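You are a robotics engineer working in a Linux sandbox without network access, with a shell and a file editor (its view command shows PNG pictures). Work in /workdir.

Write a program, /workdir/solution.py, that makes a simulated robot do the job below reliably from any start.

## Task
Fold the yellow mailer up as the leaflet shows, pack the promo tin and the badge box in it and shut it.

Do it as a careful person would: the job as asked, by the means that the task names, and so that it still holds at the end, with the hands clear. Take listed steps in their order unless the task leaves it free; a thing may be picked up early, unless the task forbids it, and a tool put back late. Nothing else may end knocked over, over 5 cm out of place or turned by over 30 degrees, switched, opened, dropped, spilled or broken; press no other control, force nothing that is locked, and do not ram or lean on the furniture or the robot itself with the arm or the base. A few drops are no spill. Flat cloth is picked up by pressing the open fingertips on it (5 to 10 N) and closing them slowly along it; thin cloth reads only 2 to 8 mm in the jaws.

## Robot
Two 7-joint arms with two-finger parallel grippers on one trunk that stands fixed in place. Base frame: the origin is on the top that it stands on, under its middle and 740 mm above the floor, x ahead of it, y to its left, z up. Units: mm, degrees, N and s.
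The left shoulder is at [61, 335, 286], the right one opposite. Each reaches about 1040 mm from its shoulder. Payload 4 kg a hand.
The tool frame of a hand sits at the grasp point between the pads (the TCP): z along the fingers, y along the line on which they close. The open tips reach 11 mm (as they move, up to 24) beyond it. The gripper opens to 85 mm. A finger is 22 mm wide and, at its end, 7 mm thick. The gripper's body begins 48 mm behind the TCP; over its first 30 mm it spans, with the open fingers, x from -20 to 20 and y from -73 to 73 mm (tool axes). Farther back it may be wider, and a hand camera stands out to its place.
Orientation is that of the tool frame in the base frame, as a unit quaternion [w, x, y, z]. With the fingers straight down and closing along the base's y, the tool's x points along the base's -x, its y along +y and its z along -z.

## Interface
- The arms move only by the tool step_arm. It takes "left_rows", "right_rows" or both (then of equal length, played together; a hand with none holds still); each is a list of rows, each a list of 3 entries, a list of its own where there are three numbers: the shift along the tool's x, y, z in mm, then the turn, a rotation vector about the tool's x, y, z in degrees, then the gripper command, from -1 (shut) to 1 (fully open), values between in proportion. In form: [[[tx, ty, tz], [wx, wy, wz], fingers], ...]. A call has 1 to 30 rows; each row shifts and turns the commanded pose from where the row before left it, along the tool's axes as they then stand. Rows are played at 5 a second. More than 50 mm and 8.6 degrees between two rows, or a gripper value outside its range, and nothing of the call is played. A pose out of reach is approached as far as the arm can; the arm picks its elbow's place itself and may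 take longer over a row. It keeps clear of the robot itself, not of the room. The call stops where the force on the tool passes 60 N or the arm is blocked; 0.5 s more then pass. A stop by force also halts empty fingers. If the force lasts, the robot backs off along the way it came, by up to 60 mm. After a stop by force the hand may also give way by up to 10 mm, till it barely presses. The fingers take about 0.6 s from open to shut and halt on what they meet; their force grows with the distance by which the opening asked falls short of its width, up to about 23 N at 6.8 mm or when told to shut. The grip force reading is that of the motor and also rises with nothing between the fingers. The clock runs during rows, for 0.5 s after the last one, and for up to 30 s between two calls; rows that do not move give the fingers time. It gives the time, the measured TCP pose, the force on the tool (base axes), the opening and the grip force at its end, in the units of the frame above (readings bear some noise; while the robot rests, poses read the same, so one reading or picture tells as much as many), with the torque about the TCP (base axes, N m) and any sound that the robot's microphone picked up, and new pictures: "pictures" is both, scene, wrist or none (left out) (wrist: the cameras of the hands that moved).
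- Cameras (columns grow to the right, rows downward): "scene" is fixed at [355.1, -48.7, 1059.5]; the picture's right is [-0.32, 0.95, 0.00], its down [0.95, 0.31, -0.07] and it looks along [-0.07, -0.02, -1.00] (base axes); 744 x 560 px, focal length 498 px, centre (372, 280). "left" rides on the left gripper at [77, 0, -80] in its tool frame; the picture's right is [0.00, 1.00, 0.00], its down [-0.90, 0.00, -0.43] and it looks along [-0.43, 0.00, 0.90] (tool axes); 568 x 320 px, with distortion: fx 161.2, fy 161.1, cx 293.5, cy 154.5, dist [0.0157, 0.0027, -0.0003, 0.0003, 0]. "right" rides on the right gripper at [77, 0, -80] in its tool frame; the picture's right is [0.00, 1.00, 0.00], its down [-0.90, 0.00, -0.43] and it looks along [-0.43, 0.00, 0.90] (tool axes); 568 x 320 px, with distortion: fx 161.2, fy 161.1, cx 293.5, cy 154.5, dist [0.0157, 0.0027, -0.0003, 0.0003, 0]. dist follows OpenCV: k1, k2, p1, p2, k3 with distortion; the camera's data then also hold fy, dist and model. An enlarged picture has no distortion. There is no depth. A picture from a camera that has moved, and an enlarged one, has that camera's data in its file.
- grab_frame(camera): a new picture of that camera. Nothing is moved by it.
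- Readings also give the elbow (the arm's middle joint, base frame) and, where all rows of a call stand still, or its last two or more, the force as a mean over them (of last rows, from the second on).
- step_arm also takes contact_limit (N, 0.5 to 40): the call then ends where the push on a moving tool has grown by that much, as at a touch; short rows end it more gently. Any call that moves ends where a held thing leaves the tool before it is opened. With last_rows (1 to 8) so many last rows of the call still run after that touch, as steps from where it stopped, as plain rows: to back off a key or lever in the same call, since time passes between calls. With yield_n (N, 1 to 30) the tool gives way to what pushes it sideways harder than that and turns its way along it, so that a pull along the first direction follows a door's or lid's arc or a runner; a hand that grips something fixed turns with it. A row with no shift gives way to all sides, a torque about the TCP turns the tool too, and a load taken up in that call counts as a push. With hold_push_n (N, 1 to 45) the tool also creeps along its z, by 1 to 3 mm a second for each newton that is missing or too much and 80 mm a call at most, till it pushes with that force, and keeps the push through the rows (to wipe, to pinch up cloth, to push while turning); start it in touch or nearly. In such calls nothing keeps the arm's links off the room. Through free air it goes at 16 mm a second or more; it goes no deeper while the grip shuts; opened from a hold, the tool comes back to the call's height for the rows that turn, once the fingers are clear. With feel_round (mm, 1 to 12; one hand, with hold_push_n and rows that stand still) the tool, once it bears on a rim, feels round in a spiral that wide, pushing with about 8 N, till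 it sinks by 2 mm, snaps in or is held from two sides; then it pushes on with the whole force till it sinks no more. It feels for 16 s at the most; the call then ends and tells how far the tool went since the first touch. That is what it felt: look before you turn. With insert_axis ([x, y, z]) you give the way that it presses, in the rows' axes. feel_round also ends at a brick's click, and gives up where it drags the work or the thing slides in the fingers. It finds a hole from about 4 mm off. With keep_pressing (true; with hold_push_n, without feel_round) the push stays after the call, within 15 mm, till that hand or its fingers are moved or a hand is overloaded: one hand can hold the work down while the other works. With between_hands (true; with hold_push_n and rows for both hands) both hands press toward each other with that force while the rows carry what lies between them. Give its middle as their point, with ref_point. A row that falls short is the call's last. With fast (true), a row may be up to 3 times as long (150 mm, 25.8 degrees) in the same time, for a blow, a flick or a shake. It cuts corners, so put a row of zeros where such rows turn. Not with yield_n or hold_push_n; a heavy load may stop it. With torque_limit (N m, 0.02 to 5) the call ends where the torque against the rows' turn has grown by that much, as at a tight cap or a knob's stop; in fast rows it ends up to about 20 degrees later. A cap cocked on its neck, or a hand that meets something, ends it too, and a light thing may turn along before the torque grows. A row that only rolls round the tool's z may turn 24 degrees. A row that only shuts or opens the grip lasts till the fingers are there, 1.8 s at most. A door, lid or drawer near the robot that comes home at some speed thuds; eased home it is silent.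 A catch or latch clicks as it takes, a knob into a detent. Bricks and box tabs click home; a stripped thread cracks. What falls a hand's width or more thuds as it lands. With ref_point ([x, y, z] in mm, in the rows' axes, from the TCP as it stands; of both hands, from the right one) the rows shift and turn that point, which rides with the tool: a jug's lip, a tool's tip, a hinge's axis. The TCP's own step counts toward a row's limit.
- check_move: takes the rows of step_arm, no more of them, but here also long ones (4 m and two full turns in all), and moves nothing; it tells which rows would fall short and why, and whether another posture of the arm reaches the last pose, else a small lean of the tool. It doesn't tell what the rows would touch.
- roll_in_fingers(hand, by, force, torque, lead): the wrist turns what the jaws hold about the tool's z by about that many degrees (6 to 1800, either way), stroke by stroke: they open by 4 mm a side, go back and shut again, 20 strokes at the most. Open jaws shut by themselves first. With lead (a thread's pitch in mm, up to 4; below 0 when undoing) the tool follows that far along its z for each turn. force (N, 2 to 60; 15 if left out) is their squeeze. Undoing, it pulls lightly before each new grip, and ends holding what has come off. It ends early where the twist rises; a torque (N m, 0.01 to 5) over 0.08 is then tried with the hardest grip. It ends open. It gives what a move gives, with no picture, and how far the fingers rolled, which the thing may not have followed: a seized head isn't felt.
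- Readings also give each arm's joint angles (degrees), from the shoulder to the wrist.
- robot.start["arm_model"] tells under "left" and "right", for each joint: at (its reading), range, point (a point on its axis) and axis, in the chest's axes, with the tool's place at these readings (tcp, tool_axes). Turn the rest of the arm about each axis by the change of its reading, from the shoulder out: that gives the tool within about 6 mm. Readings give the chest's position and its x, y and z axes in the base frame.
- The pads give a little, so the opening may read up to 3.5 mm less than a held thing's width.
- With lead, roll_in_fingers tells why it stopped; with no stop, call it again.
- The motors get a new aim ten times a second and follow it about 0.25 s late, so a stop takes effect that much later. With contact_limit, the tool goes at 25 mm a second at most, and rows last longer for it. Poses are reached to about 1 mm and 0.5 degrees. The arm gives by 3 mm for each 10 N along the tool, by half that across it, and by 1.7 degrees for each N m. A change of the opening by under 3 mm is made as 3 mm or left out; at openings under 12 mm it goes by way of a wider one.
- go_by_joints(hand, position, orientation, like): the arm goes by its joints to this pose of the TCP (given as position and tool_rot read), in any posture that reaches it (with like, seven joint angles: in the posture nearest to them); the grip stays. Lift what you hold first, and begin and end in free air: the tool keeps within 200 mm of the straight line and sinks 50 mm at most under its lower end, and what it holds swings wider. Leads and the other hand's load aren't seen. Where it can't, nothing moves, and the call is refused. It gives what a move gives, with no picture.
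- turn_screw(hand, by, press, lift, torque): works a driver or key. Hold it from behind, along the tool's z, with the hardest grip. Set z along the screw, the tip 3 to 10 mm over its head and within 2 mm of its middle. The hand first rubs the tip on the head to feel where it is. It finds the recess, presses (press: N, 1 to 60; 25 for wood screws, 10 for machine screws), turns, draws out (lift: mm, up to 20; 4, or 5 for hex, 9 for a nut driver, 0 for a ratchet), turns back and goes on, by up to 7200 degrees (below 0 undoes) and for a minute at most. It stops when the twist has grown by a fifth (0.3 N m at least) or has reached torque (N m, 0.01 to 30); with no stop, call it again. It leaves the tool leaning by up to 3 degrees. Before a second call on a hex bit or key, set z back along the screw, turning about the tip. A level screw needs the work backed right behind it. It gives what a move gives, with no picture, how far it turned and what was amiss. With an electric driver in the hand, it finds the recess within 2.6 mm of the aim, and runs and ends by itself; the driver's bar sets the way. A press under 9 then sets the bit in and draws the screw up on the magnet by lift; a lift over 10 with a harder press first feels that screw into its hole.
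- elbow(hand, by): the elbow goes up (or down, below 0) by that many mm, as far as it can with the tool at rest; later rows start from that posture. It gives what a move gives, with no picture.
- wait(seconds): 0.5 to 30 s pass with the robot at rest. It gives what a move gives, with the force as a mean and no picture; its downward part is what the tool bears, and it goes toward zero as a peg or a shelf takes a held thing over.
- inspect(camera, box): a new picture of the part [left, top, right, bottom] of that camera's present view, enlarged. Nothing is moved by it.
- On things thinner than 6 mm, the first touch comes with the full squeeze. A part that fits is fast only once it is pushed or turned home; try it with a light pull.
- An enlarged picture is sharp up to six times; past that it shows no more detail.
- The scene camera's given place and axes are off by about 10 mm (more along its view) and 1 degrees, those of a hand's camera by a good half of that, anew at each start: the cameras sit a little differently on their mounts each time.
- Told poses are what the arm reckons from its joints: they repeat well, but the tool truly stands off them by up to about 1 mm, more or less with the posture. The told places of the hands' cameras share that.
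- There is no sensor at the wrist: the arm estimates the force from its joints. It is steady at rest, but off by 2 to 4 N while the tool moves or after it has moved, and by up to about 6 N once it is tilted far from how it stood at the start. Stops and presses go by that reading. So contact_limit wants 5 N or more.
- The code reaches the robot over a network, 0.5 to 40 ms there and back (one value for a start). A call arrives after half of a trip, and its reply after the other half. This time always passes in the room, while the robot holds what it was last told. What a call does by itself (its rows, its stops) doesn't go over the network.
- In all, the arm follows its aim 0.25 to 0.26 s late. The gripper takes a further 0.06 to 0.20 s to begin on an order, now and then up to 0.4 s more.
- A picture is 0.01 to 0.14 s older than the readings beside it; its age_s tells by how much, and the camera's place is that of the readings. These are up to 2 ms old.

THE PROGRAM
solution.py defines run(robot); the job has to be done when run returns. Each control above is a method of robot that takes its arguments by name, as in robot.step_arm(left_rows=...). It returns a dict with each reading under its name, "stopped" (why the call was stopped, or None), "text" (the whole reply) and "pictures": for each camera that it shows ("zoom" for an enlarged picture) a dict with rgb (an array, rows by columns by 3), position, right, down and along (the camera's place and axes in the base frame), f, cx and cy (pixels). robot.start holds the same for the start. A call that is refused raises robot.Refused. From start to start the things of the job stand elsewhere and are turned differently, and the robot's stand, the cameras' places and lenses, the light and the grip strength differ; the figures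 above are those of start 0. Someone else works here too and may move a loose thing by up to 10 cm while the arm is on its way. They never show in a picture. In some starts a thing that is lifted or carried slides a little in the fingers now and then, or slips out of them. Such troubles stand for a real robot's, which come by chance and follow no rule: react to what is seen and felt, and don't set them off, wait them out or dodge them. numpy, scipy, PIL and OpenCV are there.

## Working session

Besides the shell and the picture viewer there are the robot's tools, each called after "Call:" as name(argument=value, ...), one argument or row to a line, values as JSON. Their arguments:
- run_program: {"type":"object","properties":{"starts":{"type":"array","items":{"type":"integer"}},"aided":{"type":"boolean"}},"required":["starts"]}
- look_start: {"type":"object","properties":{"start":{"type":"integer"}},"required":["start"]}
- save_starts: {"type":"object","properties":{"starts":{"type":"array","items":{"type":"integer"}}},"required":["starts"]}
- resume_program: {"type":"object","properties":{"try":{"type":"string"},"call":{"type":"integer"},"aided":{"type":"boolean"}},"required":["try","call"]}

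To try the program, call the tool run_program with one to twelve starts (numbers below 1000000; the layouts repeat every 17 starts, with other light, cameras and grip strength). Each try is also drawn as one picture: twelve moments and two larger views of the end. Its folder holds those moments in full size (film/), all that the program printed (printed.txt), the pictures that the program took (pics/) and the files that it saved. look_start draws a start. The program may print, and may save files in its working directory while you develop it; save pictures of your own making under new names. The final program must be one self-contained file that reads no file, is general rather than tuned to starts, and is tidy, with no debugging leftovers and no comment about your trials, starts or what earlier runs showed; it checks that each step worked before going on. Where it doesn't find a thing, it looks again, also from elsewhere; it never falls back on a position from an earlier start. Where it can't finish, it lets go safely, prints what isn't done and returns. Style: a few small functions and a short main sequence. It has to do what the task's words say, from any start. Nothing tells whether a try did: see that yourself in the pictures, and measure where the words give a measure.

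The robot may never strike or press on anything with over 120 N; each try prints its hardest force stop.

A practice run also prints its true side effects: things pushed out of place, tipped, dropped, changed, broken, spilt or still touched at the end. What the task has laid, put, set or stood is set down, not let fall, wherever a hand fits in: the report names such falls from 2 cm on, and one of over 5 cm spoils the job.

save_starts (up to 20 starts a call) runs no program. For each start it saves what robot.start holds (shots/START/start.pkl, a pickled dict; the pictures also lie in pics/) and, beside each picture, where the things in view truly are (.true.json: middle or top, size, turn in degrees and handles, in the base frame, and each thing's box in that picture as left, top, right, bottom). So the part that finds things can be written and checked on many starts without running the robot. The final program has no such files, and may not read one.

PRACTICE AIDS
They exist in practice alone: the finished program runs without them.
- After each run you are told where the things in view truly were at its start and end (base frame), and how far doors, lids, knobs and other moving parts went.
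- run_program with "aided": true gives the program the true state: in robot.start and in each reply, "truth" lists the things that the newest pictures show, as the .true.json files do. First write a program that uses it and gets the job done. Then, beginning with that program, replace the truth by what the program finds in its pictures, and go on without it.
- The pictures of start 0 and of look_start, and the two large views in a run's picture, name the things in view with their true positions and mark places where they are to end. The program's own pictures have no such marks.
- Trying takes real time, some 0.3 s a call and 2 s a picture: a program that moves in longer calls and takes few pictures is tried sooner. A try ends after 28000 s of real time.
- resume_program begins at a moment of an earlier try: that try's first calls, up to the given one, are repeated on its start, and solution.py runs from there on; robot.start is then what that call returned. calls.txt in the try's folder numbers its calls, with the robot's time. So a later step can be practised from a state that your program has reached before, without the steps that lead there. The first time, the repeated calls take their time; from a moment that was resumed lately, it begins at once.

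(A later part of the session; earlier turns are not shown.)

```bash
cd /workdir && ls && ls runs | tail -5 && wc -l src/*.py
```

```text
blank.npy
brief.sh
ex.sh
exp.py
geo.py
hand.py
kin.py
last.sh
lib.py
log.txt
mk.sh
mont.py
old
pics
rect.py
runs
sheet.py
shots
solution.py
src
start0
steps.py
steps_v1.py
top.py
vt.py
vt2.py
vt3.py
vt4.py
vt5.py
052_start23
052_start28
052_start32
053_start23
053_start25
  222 src/a_arms.py
  130 src/b_look.py
   37 src/b_plan.py
  225 src/b_see.py
  283 src/c_steps.py
   41 src/chain.py
  213 src/d_job.py
   14 src/exp.py
    4 src/full.py
  101 src/z_dev.py
 1270 total
```

```bash
cd /workdir && cat src/a_arms.py
```

```text
"""Fold the yellow mailer, pack the promo tin and the badge box in it, and shut it.

Places on the mailer are given in its own frame: the origin is under the middle of its floor, x points from the
lid to the front wall, z up. Each step is written for a hand on the +y side; the other hand mirrors it.
"""
import copy
import re

import cv2
import numpy as np
from scipy.optimize import least_squares
from scipy.spatial.transform import Rotation

X, Y, Z = np.eye(3)
TIP = 24.0      # shut fingertips beyond the TCP
WRIST = 333.5   # wrist joint behind the shut fingertips
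BASE = (0, 0, 0)  # the robot's own frame, as a pose


class Trouble(Exception):
    """A step could not be done."""


def sind(a):
    return np.sin(np.radians(a))


def cosd(a):
    return np.cos(np.radians(a))


def turn(axis, degrees=1):
    return Rotation.from_rotvec(np.multiply(axis, degrees), degrees=True).as_matrix()


def frame(pose):
    """Axes and origin of a thing that stands at pose = (x, y, heading)."""
    return turn(Z, pose[2]), np.array([pose[0], pose[1], 0.0])


# ---------------------------------------------------------------- hands
# A hand's stance is (fingertip x, y, z, heading of its camera side, lean of the wrist toward x, toward y).

def tool_axes(stance):
    return turn([-stance[5], stance[4], 0]) @ turn(Z, stance[3]) @ np.diag([1.0, -1.0, -1.0])


def shank(lean):
    """Direction from the fingertips to the wrist."""
    return turn([-lean[1], lean[0], 0]) @ Z


def finger_corner(width, finger):
    """End of one pad (finger = 1 or -1), or the point between the two (0), in the tool frame."""
    return np.array([0, finger * width / 2, TIP - 57.15 + np.sqrt(57.15 ** 2 - (width / 2 - 6) ** 2)])


class Hand:
    def __init__(self, bot, name, sign):
        self.bot, self.name, self.sign = bot, name, sign
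        self.side = sign  # the side of the mailer's frame that this hand works on
        self.shoulder = np.array([61, 335 * sign, 286.0])
        self.width = 85 if self.read('width') > 80 else self.read('width') * (self.read('width') > 6)
        self.aim = self.told = self.measured()
        self.mount = np.zeros(6)  # how far its camera sits off the told place
        self.spot = self.load = None  # where it holds the mailer down; the item that it carries

    def read(self, key):
        return np.array(self.bot.readings[f'{self.name}_{key}'], float)

    def view(self):
        picture = self.bot.robot.grab_frame(camera=self.name)['pictures'][self.name]
        return View(picture, self.mount, self.read('width'))

    def unwrap(self, heading):
        """The same heading within the range of the wrist."""
        middle = -62 * self.sign
        return (heading - middle + 180) % 360 - 180 + middle

    def stance(self, tip, axes):
        up = -axes[:, 2]
        lean = up[:2] * np.degrees(np.arccos(np.clip(up[2], -1, 1))) / max(np.hypot(*up[:2]), 1e-9)
        ahead = turn([lean[1], -lean[0], 0]) @ axes[:, 0]
        return np.array([*tip, self.unwrap(np.degrees(np.arctan2(ahead[1], ahead[0]))), *lean])

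    def measured(self):
        axes = Rotation.from_quat(np.roll(self.read('tool_rot'), -1)).as_matrix()
        return self.stance(self.read('position') + TIP * axes[:, 2], axes)

    def reachable(self, stance):
        """The stance, leaning away from the shoulder where the wrist would come too near to it."""
        stance = stance.copy()
        while np.linalg.norm(gap := stance[:3] + WRIST * shank(stance[4:]) - self.shoulder) < 258:
            stance[4:] += 0.5 * gap[:2] / np.hypot(*gap[:2])
        return stance

    def axes(self, on=None):
        """This hand's (perhaps mirrored) axes on the mailer, or the plain axes of the pose `on`."""
        if on is not None:
            return frame(on)
        axes, origin = frame(self.bot.mailer.pose)
        return axes * [1, self.side, 1], origin

    def at(self, x, y, z, yaw=0, lean=(0, 0), width=0, finger=0, rows=1, on=None):
        """A waypoint that puts the fingertips, or one pad's end, at (x, y, z)."""
        axes, origin = self.axes(on)
        ahead = axes @ [cosd(yaw), sind(yaw), 0]
        heading = self.unwrap(np.degrees(np.arctan2(ahead[1], ahead[0])))
        stance = np.array([*(origin + axes @ [x, y, z]), heading, *(axes[:2, :2] @ lean)])
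        stance[:3] += tool_axes(stance) @ (TIP * Z - finger_corner(width, finger * np.linalg.det(axes)))
        return stance, width, rows

    def by(self, dx=0, dy=0, dz=0, width=None, rows=1):
        """A waypoint that is shifted from the present aim."""
        shift = self.axes()[0] @ [dx, dy, dz]
        return self.aim + [*shift, 0, 0, 0], self.width if width is None else width, rows

    def up_to(self, z):
        return self.by(dz=max(0, z - self.aim[2]))

    def aimed(self, finger):
        """Where a pad's end is told to be, on the mailer."""
        axes, origin = self.axes()
        corner = finger_corner(self.width, finger * self.side) - TIP * Z
        return axes.T @ (self.aim[:3] + tool_axes(self.aim) @ corner - origin)

    def go(self, *waypoints, step=30):
        """Move through the waypoints, by at most `step` mm a row."""
        track, last = [], self.aim
        for stance, width, rows in waypoints:
            while True:
                way = [self.reachable(between) for between in np.linspace(last, stance, rows + 1)]
                strides = np.linalg.norm(np.diff(way, axis=0).reshape(-1, 2, 3), axis=2) / [step, 6]
                if strides.max() < 1.001:
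                    break
                rows = int(np.ceil(rows * strides.max() - 0.001))
            track += [(between, width) for between in way[1:]]
            last = stance
        for _ in range(len(track) // 30 + 6):
            track = track[self.bot.play(self, track[:30]):]
            if not track:
                return
        raise Trouble(f'the {self.name} hand does not get on')

    def rows(self, track):
        """The rows of step_arm that follow a list of (stance, width)."""
        rows = []
        for stance, width in track:
            old, new = tool_axes(self.told), tool_axes(stance)
            shift = old.T @ (stance[:3] - TIP * new[:, 2] - self.told[:3] + TIP * old[:, 2])
            twist = Rotation.from_matrix(old.T @ new).as_rotvec(degrees=True)
            rows.append([shift.tolist(), twist.tolist(), min(1.0, width / 42.5 - 1)])
            self.aim = self.told = stance
            self.width = width
        return rows

    def bear(self, direction, force, give=0.3, most=25):
        """Feel along the direction till the push has grown by `force`; False if nothing is met within `most` mm."""
        direction, start, gone = np.array(direction, float), self.read('wrist_force'), 0
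        while True:
            felt = self.axes()[0].T @ (self.read('wrist_force') - start)
            push = -felt @ direction
            if push > force - max(1, 0.08 * force):
                return True
            if gone >= most:
                return False
            advance = min(max((force - push) * give, 0.6), most - gone + 0.01)
            sideways = (felt + push * direction) * [0.3, 0.3, 0] * (push > 5)
            self.go(self.by(*(advance * direction + sideways), rows=2), step=4)
            gone += advance

    def press(self, force):
        if not self.bear(-Z, force, most=18 + 0.5 * force):
            raise Trouble(f'the {self.name} hand found nothing to press on')

    def home(self):
        """Go to a posture from which the wrist can turn both ways."""
        stance = self.at(420, 260 * self.sign, 250, on=BASE)[0]
        orientation = np.roll(Rotation.from_matrix(tool_axes(stance)).as_quat(), 1)
        self.bot.readings.update(self.bot.robot.go_by_joints(
            hand=self.name, position=(stance[:3] + TIP * Z).tolist(), orientation=orientation.tolist(),
            like=[0, 20, -20, 88, 8, 75, -20]))
        self.aim = self.told = self.measured()


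class Bot:
    def __init__(self, robot):
        self.robot, self.readings = robot, dict(robot.start)
        self.hands = [Hand(self, 'left', 1), Hand(self, 'right', -1)]
        self.mailer, self.items = Mailer(), things_to_pack()
        self.table_edge, self.clicks = None, 0

    def other(self, hand):
        return self.hands[hand is self.hands[0]]

    def play(self, hand, track):
        """Play one call and return the number of rows that are done.

        A stop resets both arms' commands to where they stand, so the other hand renews its press in the next call.
        """
        rows, other = {hand.name + '_rows': hand.rows(track)}, self.other(hand)
        if other.told is not other.aim:
            rows[other.name + '_rows'] = other.rows([(other.aim, other.width)] * len(track))
        try:
            reply = self.robot.step_arm(**rows)
        except self.robot.Refused as refusal:
            reply = dict(text='', stopped=str(refusal))
        self.readings.update(reply)
        self.clicks += reply['text'].count('click')
        short = re.search(r'out of reach.*?row (\d+)(.*)', reply['text'])
        if not reply['stopped'] and not short:
            return len(track)
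        hand.aim = hand.told = hand.measured()
        if not reply['stopped']:
            self.readings.update(self.robot.elbow(hand=hand.name, by=-60 if 'joint 7' in short[2] else 80))
            return int(short[1]) - 1
        other.told = other.measured()
        if 'held thing left' in reply['stopped']:
            done = int(re.search(r'row (\d+)', reply['stopped'])[1]) - 1
            if track[done][1] > 0:  # the open fingers only brushed the card
                return done
        raise Trouble(f'the {hand.name} hand was {reply["stopped"]}')
```

```bash
cd /workdir && cat src/b_see.py
```

```text
# ---------------------------------------------------------------- things

def both_sides(*half):
    return [*half, *[(x, -y) for x, y in half[::-1]]]


def blank_panels():
    """Each panel of the flat blank: its parent, its crease (outward direction, distance) and its outline."""
    panels = {
        'floor': (None, X, 0, both_sides((59, 93), (-59, 93))),
        'front wall': ('floor', X, 59, both_sides((110.5, 0), (113.7, 7.8), (121.5, 11), (121.5, 90), (59, 90))),
        'back wall': ('floor', -X, 59, both_sides((-59, 90), (-122, 90))),
        'lid': ('back wall', -X, 122, both_sides((-122, 82), (-238, 82))),
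        'tuck flap': ('lid', -X, 238, both_sides((-238, 77), (-277, 77), (-290, 70), (-295.5, 58)))}
    ear = np.array([(61.4, 90), (119, 90), (119, 117), (105, 144), (61.4, 144)])
    for side in (1, -1):
        for name, parent, crease, outline in (
                ('front ear', 'front wall', 90, ear),
                ('back ear', 'back wall', 90, ear * [-1, 1]),
                ('wing', 'lid', 82, [(-124, 82), (-135, 106), (-150, 119), (-173, 135), (-210.5, 135), (-230.5, 82)]),
                ('outer wall', 'floor', 93, [(59, 93), (59, 156.3), (-59, 156.3), (-59, 93)]),
                ('wall top', ('outer wall', side), 156.3, [(54, 156.3), (54, 163), (-54, 163), (-54, 156.3)]),
                ('inner wall', ('wall top', side), 163, [
                    (54, 163), (54, 223), (47, 226), (16, 226), (13, 223), (-13, 223), (-16, 226), (-47, 226), (-54, 223), (-54, 163)])):
            panels[name, side] = parent, side * Y, crease, np.multiply(outline, [1, side])
    return panels


class Mailer:
    name, colour = 'mailer', np.array([0, 1, -1])
    panels = blank_panels()

    def __init__(self):
        self.pose, self.shape = np.zeros(3), dict.fromkeys(self.panels, 0.0)
        self.loose = set()  # the creases that are bent and can still move

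    def faces(self, eye=None):
        """Each panel's face toward the eye, with the creases bent by the angles in `shape`."""
        axes, origin = frame(self.pose)
        frames, faces = {None: (axes, origin + 1.5 * Z)}, []
        for name, (parent, outward, crease, outline) in self.panels.items():
            axes, origin = frames[parent]
            bent = axes @ turn([outward[1], -outward[0], 0], self.shape[name]) if self.shape[name] else axes
            frames[name] = bent, origin + (axes - bent) @ (crease * outward)
            face = outline @ bent[:, :2].T + frames[name][1]
            faces.append(face if eye is None else face + 1.5 * np.sign((eye - face[0]) @ bent[:, 2]) * bent[:, 2])
        return faces


class Item:
    """A box whose top, and its sides down to `depth`, have one colour."""

    def __init__(self, name, size, corner, colour, depth):
        self.name, self.size, self.corner, self.colour, self.depth = name, size, corner, np.array(colour), depth
        self.pose, self.shape, self.loose = np.zeros(3), dict(height=0.0, pitch=0.0), set()

    def faces(self, eye=None):
        axes, origin = frame(self.pose)
        axes = axes @ turn(Y, self.shape['pitch'])
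        (x, y, z), cut = np.divide(self.size, 2), self.corner
        rim = np.array([(*point, z) for point in both_sides((x, y - cut), (x - cut, y), (cut - x, y), (-x, y - cut))])
        top = rim @ axes.T + origin + (z + self.shape['height']) * Z
        low = top - self.depth * axes[:, 2]
        return [top, *[np.array([top[k], top[k - 1], low[k - 1], low[k]]) for k in range(8)]]


def things_to_pack():
    return [Item('promo tin', (96, 46, 19), 4, (-1, 0, 1), 6), Item('badge box', (64, 50, 20), 0.5, (0.8, -1.2, 0.4), 20)]


# ---------------------------------------------------------------- seeing

class View:
    """A picture of a hand's camera. `mount` is how far that camera truly sits off its told place (mm, degrees)."""

    def __init__(self, picture, mount, width):
        self.picture, self.mount = picture, mount
        self.eye, self.rgb = np.array(picture['position']), picture['rgb'].astype(np.float32)
        self.axes = np.array([picture['right'], picture['down'], picture['along']]).T
        rows, columns = np.indices(self.rgb.shape[:2])
        x, y = abs(columns - picture['cx']) / picture['f'] - width / 240, (rows - picture['cy']) / picture['f']
        fingers = (y > 0.03) & ((x > -0.03) | (y > 0.68)) & (x < np.interp(y, [0.03, 0.3, 0.36, 1.05], [0.15, 0.25, 0.55, 1.25]))
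        self.clear = np.float32(~fingers)

    def project(self, points):
        seen = ((points - self.eye) @ self.axes - self.mount[:3]) @ turn(self.mount[3:])
        x, y = np.moveaxis(np.clip(seen[..., :2] / np.maximum(seen[..., 2:], 5), -4, 4), -1, 0)
        k1, k2, p1, p2, k3 = self.picture['dist']
        r2 = x * x + y * y
        radial = 1 + np.minimum(r2, 5) * (k1 + np.minimum(r2, 5) * (k2 + np.minimum(r2, 5) * k3))
        u, v = x * radial + 2 * p1 * x * y + p2 * (r2 + 2 * x * x), y * radial + p1 * (r2 + 2 * y * y) + 2 * p2 * x * y
        return np.stack([self.picture['cx'] + self.picture['f'] * u, self.picture['cy'] + self.picture['fy'] * v], -1)

    @staticmethod
    def sample(image, pixels):
        return cv2.remap(image, pixels.astype(np.float32) - 0.5, None, cv2.INTER_LINEAR)

    def evidence(self, thing):
        """For each pixel: above 0 where it has the thing's colour, below where not; weak where it is dark or hidden."""
        coloured = np.clip((tint(self.rgb, thing) - 0.13) / 0.05, -0.7 * self.clear, 1)
        return np.float32(coloured * np.clip((self.rgb.max(2) - 40) / 110, 0.3, 1))

    def silhouette(self, thing):
        mask = np.zeros(self.rgb.shape[:2], np.float32)
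        for face in thing.faces(self.eye):
            cv2.fillPoly(mask, [np.int32(8 * self.project(face) - 4)], 1, shift=3)
        return mask

    def edges(self, thing, reach):
        """Match the thing's outline to the picture's colour edges within `reach` pixels.

        Returns a function that gives the matches' misses for the thing's state at the time, and the number of places tried.
        """
        faces = thing.faces(self.eye)
        corners, firsts = np.vstack(faces), np.cumsum([0, *map(len, faces)])
        sides = np.array([(first + k, first + (k + 1) % len(face)) for first, face in zip(firsts, faces) for k in range(len(face))])
        counts = (np.linalg.norm(np.diff(corners[sides], axis=1)[:, 0], axis=1) // 5).astype(int)
        ends, share = np.repeat(sides, counts, 0), np.concatenate([(np.arange(n) + 0.5) / max(n, 1) for n in counts])[:, None]

        def place(corners, share):
            return self.project(corners[ends[:, 0]] * (1 - share) + corners[ends[:, 1]] * share)
        pixels = place(corners, share)
        normals = (place(corners, share + 0.01) - pixels)[:, ::-1] * [1, -1]
        normals /= np.linalg.norm(normals, axis=1)[:, None] + 1e-9
        across = self.sample(self.silhouette(thing), pixels[:, None] + np.array([-2.5, 2.5, 5, -5])[:, None] * normals[:, None])
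        normals *= np.sign(across[:, :1] - across[:, 1:2])
        offsets = np.arange(-reach - 3, reach + 3.1, 0.5)
        lines = pixels[:, None] + offsets[:, None] * normals[:, None]
        outline = (abs(across[:, 0] - across[:, 1]) > 0.9) & (across[:, 2:].min(1) < 0.1)
        outline &= self.sample(self.clear, lines).min(1) > 0.9
        colours = self.sample(self.rgb, lines)
        hue = np.clip(tint(colours, thing), 0.05, 0.22)
        drop = hue[:, 3:-9] - hue[:, 9:-3] - 0.03 * abs(offsets[6:-6]) / reach
        best = drop.argmax(1)
        found = outline & (drop.max(1) > 0.06)
        level = np.take_along_axis(colours @ thing.colour, best[:, None] + np.arange(13), 1)
        level = (level - level[:, -1:]) / np.maximum(level[:, :1] - level[:, -1:], 1)
        target = pixels + (offsets[best] + np.clip(level, 0, 1).sum(1) / 2 - 0.25)[:, None] * normals

        def misses():
            return ((place(np.vstack(thing.faces(self.eye)), share) - target) * normals).sum(1)[found]
        return misses, outline.sum()


def tint(rgb, thing):
    return rgb @ thing.colour / (rgb.sum(-1) + 25)


def search(thing, views, xs, ys, headings):
    """The pose, out of a grid, at which the thing's faces have the most of its colour."""
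    axes, origin = frame(thing.pose)
    triangles = np.array([(face.mean(0), face[k - 1], face[k]) for face in thing.faces() for k in range(len(face))])
    areas = np.linalg.norm(np.cross(*np.diff(triangles, axis=1).swapaxes(0, 1)), axis=1)
    rng = np.random.default_rng(0)
    points = (rng.dirichlet([1, 1, 1], (250, 1)) @ rng.choice(triangles, 250, p=areas / areas.sum()) - origin)[:, 0] @ axes
    grid = np.array([(x, y, 0) for x in xs for y in ys])
    images = [np.dstack([cv2.GaussianBlur(view.evidence(thing), (0, 0), 2), view.clear]) for view in views]

    def score(heading):
        placed = grid[:, None] + points @ turn(Z, heading).T
        total = sum(view.sample(image, view.project(placed)) for view, image in zip(views, images))
        return (total[..., 0] / np.maximum(total[..., 1], 1)).mean(1)
    scores = np.array([score(heading) for heading in headings])
    heading, cell = np.unravel_index(scores.argmax(), scores.shape)
    return np.array([*grid[cell, :2], headings[heading]], float)


def sweep(mailer, views, panel):
    """Set a crease to the angle that explains the pictures best; it keeps the expected angle where they don't tell."""
    expected, evidence = mailer.shape[panel], [view.evidence(mailer) for view in views]

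    def score(angle):
        mailer.shape[panel] = angle
        return sum((view.silhouette(mailer) * image).sum() for view, image in zip(views, evidence)) - 2 * abs(angle - expected)
    mailer.shape[panel] = max([expected, *range(0, 121, 4)], key=score)


def fit(thing, views, mounts=(), earlier=()):
    """Adjust the thing's pose, the loose parts of its shape and the mounts till its outline lies on the pictures' edges.

    `earlier` holds pairs of a view and the thing as it stood then. Returns the share of the outline that fits.
    """
    free = sorted(thing.loose, key=str)

    def load(values):
        thing.pose = values[:3].copy()
        thing.shape.update(zip(free, values[3:]))
        for mount, new in zip(mounts, values[3 + len(free):].reshape(-1, 6)):
            mount[:] = new
        return np.concatenate([misses() for misses, _ in matches])
    values = np.concatenate([thing.pose, [thing.shape[name] for name in free], *mounts])
    prior, spread = values.copy(), np.array([30, 30, 10] + [6] * len(free) + [4, 4, 6, 0.4, 0.4, 0.4] * len(mounts))
    for reach in (12, 8, 5, 3, 3):
        matches = [view.edges(thing, reach) for view in views] + [view.edges(then, reach) for view, then in earlier]
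        misses = load(values)
        slopes = np.array([load(values + 0.1 * nudge) - misses for nudge in np.eye(len(values))]).T / 0.1
        change = np.zeros(len(values))
        for _ in range(8):
            weighted = slopes.T / (1 + ((misses + slopes @ change) / (reach / 4)) ** 2)
            change = np.linalg.solve(weighted @ slopes + np.diag(spread ** -2.0), (prior - values) / spread ** 2 - weighted @ misses)
        values += change
        misses = load(values)
    return (abs(misses) < 1.5).sum() / max(sum(tried for _, tried in matches), 25)


def best_fit(thing, views, guesses):
    """Fit the thing from each guess of its pose and keep the result that matches best."""
    shape, results = dict(thing.shape), []
    for thing.pose in guesses:
        thing.shape = dict(shape)
        results.append((fit(thing, views), thing.pose, thing.shape))
    share, thing.pose, thing.shape = max(results, key=lambda result: result[0])
    return share


def table_edge(views):
    """How far ahead the table ends."""
    places = np.arange(280, 600)
    points = np.array([[(x, y, 0) for y in range(-380, 381, 10)] for x in places])
    colours = np.hstack([view.sample(view.rgb, view.project(points)) for view in views])
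    seen = np.hstack([view.sample(view.clear, view.project(points)) for view in views]) > 0.99
    change = np.linalg.norm(colours[6:] - colours[:-6], axis=2) * seen[6:] * seen[:-6]
    return places[3 + np.median(change, axis=1).argmax()]
```

```bash
cd /workdir && cat src/b_look.py src/b_plan.py src/d_job.py
```

```text
# ---------------------------------------------------------------- looking and holding

SPOTS = {  # where shut fingers hold the mailer down: their way there, heading, lean and force
    'blank': ([(-30, 15, 150), (-30, 15, 25), (-30, 15, 8)], 170, (0, 5), 42),
    'front corner': ([(33, 70, 150), (33, 70, 25), (33, 70, 8)], 0, (15, 0), 30),
    'between ears': ([(0, 62, 150), (0, 62, 25), (0, 62, 8)], 0, (0, 9), 28),
    'floor': ([(0, 45, 150), (0, 45, 25), (0, 45, 8)], 0, (0, 5), 28),
    'wall top': ([(6, 89, 110), (6, 89, 85), (6, 89, 72)], 0, (3, 0), 35),
    'between items': ([(70, 200, 130), (70, 0, 95), (38, 0, 78), (20, 0, 40), (14, 0, 20), (14, 0, 9)], 0, (15, 10), 35),
    'rim': ([(5, 170, 122), (5, 120, 100), (5, 89, 92), (5, 89, 81)], -90, (0, 85), 25)}


def off_heading(heading, other, period=360):
    return (heading - other + period / 2) % period - period / 2


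def park(hand):
    """Up and out to the hand's own side, from where its camera sees the mailer."""
    turned = hand.side != hand.sign
    hand.go(hand.up_to(170), hand.at(-20, 220, 200) if turned else hand.at(350, 300 * hand.sign, 250, on=BASE))


def release(hand):
    if hand.spot:
        (way, yaw, lean, _), hand.spot = SPOTS[hand.spot], None
        hand.go(hand.at(*way[-1], yaw, lean, rows=3), *[hand.at(*point, yaw, lean) for point in way[-2::-1]])
        park(hand)


def hold(hand, spot):
    """Hold the mailer down with this hand alone, and see with the other one that it is still in its place."""
    if hand.spot != spot:
        bot, (way, yaw, lean, force) = hand.bot, SPOTS[spot]
        for each in bot.hands:
            release(each)
        hand.spot = spot
        hand.go(*[hand.at(*point, yaw, lean) for point in way[:-1]], hand.at(*way[-1], yaw, lean, rows=3))
        hand.press(force)
        if look(bot.other(hand)) > 12 or not hand.spot:
            raise Trouble('the mailer has moved')


def let_go(bot):
    """Set down what is carried and draw both hands back."""
    for hand in sorted(bot.hands, key=lambda hand: bool(hand.spot)):
        for _ in range(2):
            try:
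                if hand.load:
                    set_aside(hand)
                elif hand.spot:
                    release(hand)
                elif np.linalg.norm(hand.aim[:2] - bot.mailer.pose[:2]) < 200 or hand.aim[2] < 100:
                    opened = max(hand.width, hand.read('width') + 12)
                    hand.go(hand.by(width=min(85, opened), rows=4))
                    hand.go((hand.aim + [*(90 * shank(hand.aim[4:])), 0, 0, 0], hand.width, 1), step=12)
                park(hand)
                break
            except Trouble:
                continue


def overview(hand, z):
    """Pictures of the whole table, with the camera turned three ways."""
    views = []
    for x, y, heading in ((260, 30, -90), (285, 0, 0), (250, 250, 90)):
        hand.go(hand.at(x, y * hand.sign - 40, z, heading * hand.sign, on=BASE))
        views.append(hand.view())
    return views


def find_anywhere(thing, views):
    """Search the whole table for a thing; returns how well it matches."""
    if thing.name == 'mailer':
        grids = [(range(100, 441, 20), range(-260, 261, 20), range(first, first + 60, 6)) for first in range(-180, 180, 60)]
    else:
        grids = [(range(-20, 461, 10), range(first, first + 310, 10), range(0, 180, 20)) for first in (-450, -150, 150)]
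    return best_fit(thing, views, [search(thing, views, *grid) for grid in grids])


def follow(thing, views, headings):
    """Find a thing again at its last place, or else near it; False if it isn't there."""
    last, shape = thing.pose.copy(), dict(thing.shape)
    if fit(thing, views) > 0.7:
        return True
    thing.pose, thing.shape = last, dict(shape)
    near = search(thing, views, *(last[:2, None] + np.arange(-120, 121, 8)), last[2] + np.array(headings))
    if best_fit(thing, views, [last, near]) > 0.5:
        return True
    thing.pose, thing.shape = last, shape
    return False


def look_round(hand, thing):
    """With both hands free, search for a thing from high above."""
    let_go(hand.bot)
    hand.go(hand.up_to(310))
    heading, share = thing.pose[2], find_anywhere(thing, overview(hand, 310))
    thing.pose[2] = heading + off_heading(thing.pose[2], heading)
    park(hand)
    if share < 0.4:
        raise Trouble(f'the {thing.name} is nowhere to be seen')


def look(hand, creases=None):
    """Measure the mailer anew, with the creases that should now have the given angles. Returns how far it has moved."""
    mailer, creases = hand.bot.mailer, creases or {}
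    last = mailer.pose.copy()
    mailer.shape.update(creases)
    mailer.loose |= set(creases)
    for lost in (False, True):
        if lost:
            look_round(hand, mailer)
        views = [hand.view()]
        for crease in [*creases] * 2:
            sweep(mailer, views, crease)
        if follow(mailer, views, range(-36, 37, 6)):
            return np.linalg.norm(mailer.pose[:2] - last[:2])
    raise Trouble('the mailer does not look as it should')


def look_at(hand, item):
    """Measure an item on the table anew. Returns how far it has moved."""
    last = item.pose.copy()
    item.shape, item.loose = dict(height=0.0, pitch=0.0), set()
    if not follow(item, [hand.view()], range(-90, 90, 10)):
        look_round(hand, item)
        return np.inf
    return np.linalg.norm(item.pose[:2] - last[:2]) + 0.5 * abs(off_heading(item.pose[2], last[2], 180))


BLANK = np.array([(62, 143), (56, 93), (56, 226), (-56, 226), (-56, 93), (-61, 143), (-120, 143), (-175, 135), (-210, 135), (-238, 80), (-297, 77)])


def plan_turn(start, sense, x_end, items):
    """Poses that turn the blank to face the robot and keep it as clear of the items and the arms' feet as can be."""
    outline = np.vstack([BLANK, BLANK[::-1] * [1, -1]])
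    finger_room = [np.array([(-14, -272), (14, -272), (14, 272), (-14, 272)]),
                   np.array([(105, -190), (140, -190), (140, 190), (105, 190)])]
    discs = [(61, 335, 50), (61, -335, 50)]
    for item in items:
        axes, origin = frame(item.pose)
        discs += [(*(origin + k * (item.size[0] - item.size[1]) / 2 * axes[:, 0])[:2], 0.62 * item.size[1]) for k in (-1, 0, 1)]
    discs = np.array(discs)
    grid = np.array([(x, y) for x in np.arange(x_end, min(start[0], x_end) - 30, -10) for y in range(-200, 121, 10)])

    def crowding(polygons, headings):
        free = np.ones((800, 800), np.uint8)
        for polygon in polygons:
            cv2.fillPoly(free, [np.int32(polygon + 400)], 0)
        room = cv2.distanceTransform(free, cv2.DIST_L2, 5) - cv2.distanceTransform(1 - free, cv2.DIST_L2, 5)
        for heading in headings:
            cells = np.clip((discs[:, :2] - grid[:, None]) @ turn(Z, heading)[:2, :2] + 400, 0, 799).astype(int)
            yield (np.maximum(0, 20 + discs[:, 2] - room[cells[..., 1], cells[..., 0]]) ** 2).sum(1)
    headings = np.linspace(start[2], 180 * sense, 37)[1:]
    travel = ((grid[:, None] - grid) ** 2).sum(2) / 4
    cost, parents = ((grid - start[:2]) ** 2).sum(1) / 4, []
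    for crowd in crowding([outline], headings[:-1]):
        options = (cost + crowd)[:, None] + travel
        parents.append(options.argmin(0))
        cost = options.min(0)
    cost += 10 * next(crowding([outline, *finger_room], headings[-1:])) + 1e5 * (x_end - grid[:, 0]) + 0.2 * grid[:, 1] ** 2
    cells = [cost.argmin()]
    for parent in parents[::-1]:
        cells.insert(0, parent[cells[0]])
    return np.column_stack([grid[cells], headings])


# ---------------------------------------------------------------- the job

def insist(bot, act, check):
    """Act till the check is passed; after trouble both hands draw back first."""
    reason = 'it did not take'
    for attempt in range(4):
        try:
            act(attempt)
        except Trouble as trouble:
            reason = trouble
            let_go(bot)
        if check():
            return
    raise Trouble(reason)


def fold(hand, spot, motion, creases, least):
    """Work a motion while the other hand holds at `spot`, till the first of the creases stays at `least` degrees."""
    def act(attempt):
        hold(hand.bot.other(hand), spot)
        motion(hand, attempt)
        park(hand)

    def check():
        look(hand, creases)
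        return hand.bot.mailer.shape[next(iter(creases))] >= least
    insist(hand.bot, act, check)


def survey(bot):
    """Find the things and the table's edge, and learn from the blank how the cameras truly sit."""
    views = []
    for hand in bot.hands:
        hand.home()
    for z in (240, 310):
        for hand in bot.hands:
            views += overview(hand, z)
            park(hand)
        if find_anywhere(bot.mailer, views) > 0.15 and fit(bot.mailer, views, [hand.mount for hand in bot.hands]) > 0.6:
            break
        for hand in bot.hands:
            hand.mount[:] = 0
    else:
        raise Trouble('the mailer is nowhere to be seen')
    bot.first_sight = [(view, copy.deepcopy(bot.mailer)) for view in views]
    bot.table_edge = table_edge(views[1::3])
    for hand, item in zip(bot.hands, bot.items):
        if find_anywhere(item, views) < 0.4:
            look_round(hand, item)


def fold_front_and_back(bot):
    """Fold the front wall, turn the blank by it till the lid hangs over the table's edge, and fold the back wall."""
    mailer, sense = bot.mailer, 1 if bot.mailer.pose[2] > 0 else -1
    other, hand = bot.hands[::sense]
    x_end = min(325, bot.table_edge - 88)

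    def turn_blank(attempt):
        release(other)
        other.go(other.at(330, 330 * other.sign, 250, -150 * other.sign, on=BASE))
        look(hand)
        drag(hand, plan_turn(mailer.pose, sense, x_end, bot.items))
        face_robot(True)
        for each in (hand, other):
            park(each)

    def face_robot(turned):
        for each in bot.hands:
            each.side = -each.sign if turned else each.sign

    def is_turned():
        look(hand)
        face_robot(abs(off_heading(mailer.pose[2], 180)) < 12 and abs(mailer.pose[0] - x_end) < 30)
        return hand.side != hand.sign
    fold(hand, 'blank', fold_front_wall, {'front wall': 55}, 38)
    insist(bot, turn_blank, is_turned)
    fit(mailer, [each.view() for each in bot.hands], [each.mount for each in bot.hands], bot.first_sight)
    fold(bot.hands[1], 'front corner', fold_back_wall, {'back wall': 47}, 32)


def fold_ears(bot):
    for hand, spot in zip(bot.hands[::-1], ('front corner', 'between ears')):
        for end, ear in ((-1, 'back ear'), (1, 'front ear')):
            fold(hand, spot, lambda hand, attempt: fold_ear(hand, attempt, end), {(ear, hand.side): 85}, 60)


def raise_sides(bot):
    for hand, spot in zip(bot.hands, ('between ears', 'floor')):
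        fold(hand, spot, raise_side, {('outer wall', hand.side): 48, ('inner wall', hand.side): 20}, 28)


def lock_side(hand, first):
    """Roll one side wall in. For the first, the other hand keeps the front and back walls upright."""
    bot, other = hand.bot, hand.bot.other(hand)
    upright = dict.fromkeys([('outer wall', hand.side), ('wall top', hand.side), ('inner wall', hand.side), 'front wall',
                             'back wall', ('front ear', hand.side), ('back ear', hand.side)], 90)

    def act(attempt):
        hold(other, 'floor' if first else 'wall top')
        if first:
            brace_walls(hand, other)
            look(hand, {'back wall': 88, 'front wall': 88, 'lid': -1})
            if min(bot.mailer.shape['back wall'], bot.mailer.shape['front wall']) < 75:
                raise Trouble('the front and back walls do not stand up')
        clicks = bot.clicks
        crease_top(hand)
        roll_side(hand)
        hand.go(hand.at(6, 89, 90, 0, (3, 0), rows=4), hand.at(6, 89, 72, 0, (3, 0), rows=2))
        hand.press(35)
        hand.spot = 'wall top'
        if bot.clicks < clicks + 2:
            raise Trouble('the tabs did not click')
        other.spot = None
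        park(other)
        release(hand)

    def check():
        look(hand, dict([*upright.items()][:5]))
        return min(bot.mailer.shape[crease] for crease in [*upright][0:5:2]) > 72
    insist(bot, act, check)
    bot.mailer.shape.update(upright)
    bot.mailer.loose -= set(upright)


def lock_sides(bot):
    lock_side(bot.hands[1], True)
    lock_side(bot.hands[0], False)


def grasp_offset(hand):
    """How far the carried item's middle is ahead of the grasp, or None if it no longer lies level in the fingers."""
    item, lean = hand.load
    stance = hand.measured()
    axes = tool_axes(stance) @ tool_axes([0, 0, 0, 0, lean, 0]).T
    item.pose, item.loose = np.array([*stance[:2], np.degrees(np.arctan2(axes[1, 0], axes[0, 0]))]), {'height', 'pitch'}
    pitch = -np.degrees(np.arcsin(axes[2, 0]))
    height = stance[2] - 1 - 11 * sind(abs(lean))
    item.shape = dict(height=height, pitch=pitch)
    share = fit(item, [hand.view()])
    if share > 0.6 and abs(item.shape['pitch'] - pitch) < 7 and abs(item.shape['height'] - height) < 6:
        return (item.pose[:2] - stance[:2]) @ axes[:2, 0]


def pack(bot, item):
    mailer = bot.mailer

    def act(attempt):
        for _ in range(5):
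            hand = bot.hands[int(item.pose[1] < mailer.pose[1])]
            lean = pick(hand, item)
            carry(hand, lean)
            look(bot.other(hand))
            ahead = grasp_offset(hand) if hand.load and lean > 0 else None
            if ahead is not None and abs(ahead) < 15:
                put_in(hand, ahead)
                item.pose = beside_tray(hand, 45, -3)
                return park(hand)
            if hand.load:
                set_aside(hand)
        raise Trouble(f'the {item.name} does not sit well in the fingers')

    def is_packed():
        look(bot.hands[0])
        item.shape, item.loose = dict(height=3.0, pitch=0.0), set()
        views = [hand.view() for hand in bot.hands]
        inside = search(item, views, *(mailer.pose[:2, None] + np.arange(-70, 71, 5)), range(0, 180, 10))
        last = item.pose
        if best_fit(item, views, [inside]) > 0.3:
            axes, origin = frame(mailer.pose)
            if (abs((item.faces()[0] - origin) @ axes)[:, :2] < [61, 88]).all():
                return True
        item.pose = last
        return False
    insist(bot, act, is_packed)


def fold_flaps(bot):
    left, right = bot.hands
    fold(right, 'between items', fold_tuck, {'tuck flap': 57}, 35)
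    for hand in (right, left):
        fold(hand, 'between items', fold_wing, {('wing', hand.side): 92}, 70)


def shut(bot):
    def act(attempt):
        hold(bot.hands[0], 'rim')
        lower_lid(bot.hands[1], attempt)
        park(bot.hands[1])
        release(bot.hands[0])

    def is_shut():
        look(bot.hands[1], {'lid': 90, 'tuck flap': 89})
        return bot.mailer.shape['lid'] > 80 and bot.mailer.shape['tuck flap'] > 70
    insist(bot, act, is_shut)


def run(robot):
    bot = Bot(robot)
    tin, box = bot.items
    steps = [('find the things', survey), ('fold the front and back walls', fold_front_and_back), ('fold the ears', fold_ears),
             ('raise the side walls', raise_sides), ('roll the side walls in', lock_sides),
             ('pack the promo tin', lambda bot: pack(bot, tin)), ('pack the badge box', lambda bot: pack(bot, box)),
             ('fold the tuck flap and the wings', fold_flaps), ('shut the lid', shut)]
    for done, (_, step) in enumerate(steps):
        try:
            step(bot)
        except (Trouble, robot.Refused) as trouble:
            let_go(bot)
            print(f'Stopped: {trouble}. Not done: ' + '; '.join(name for name, _ in steps[done:]) + '.')
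            return
    print('The mailer is folded, packed and shut.')
```

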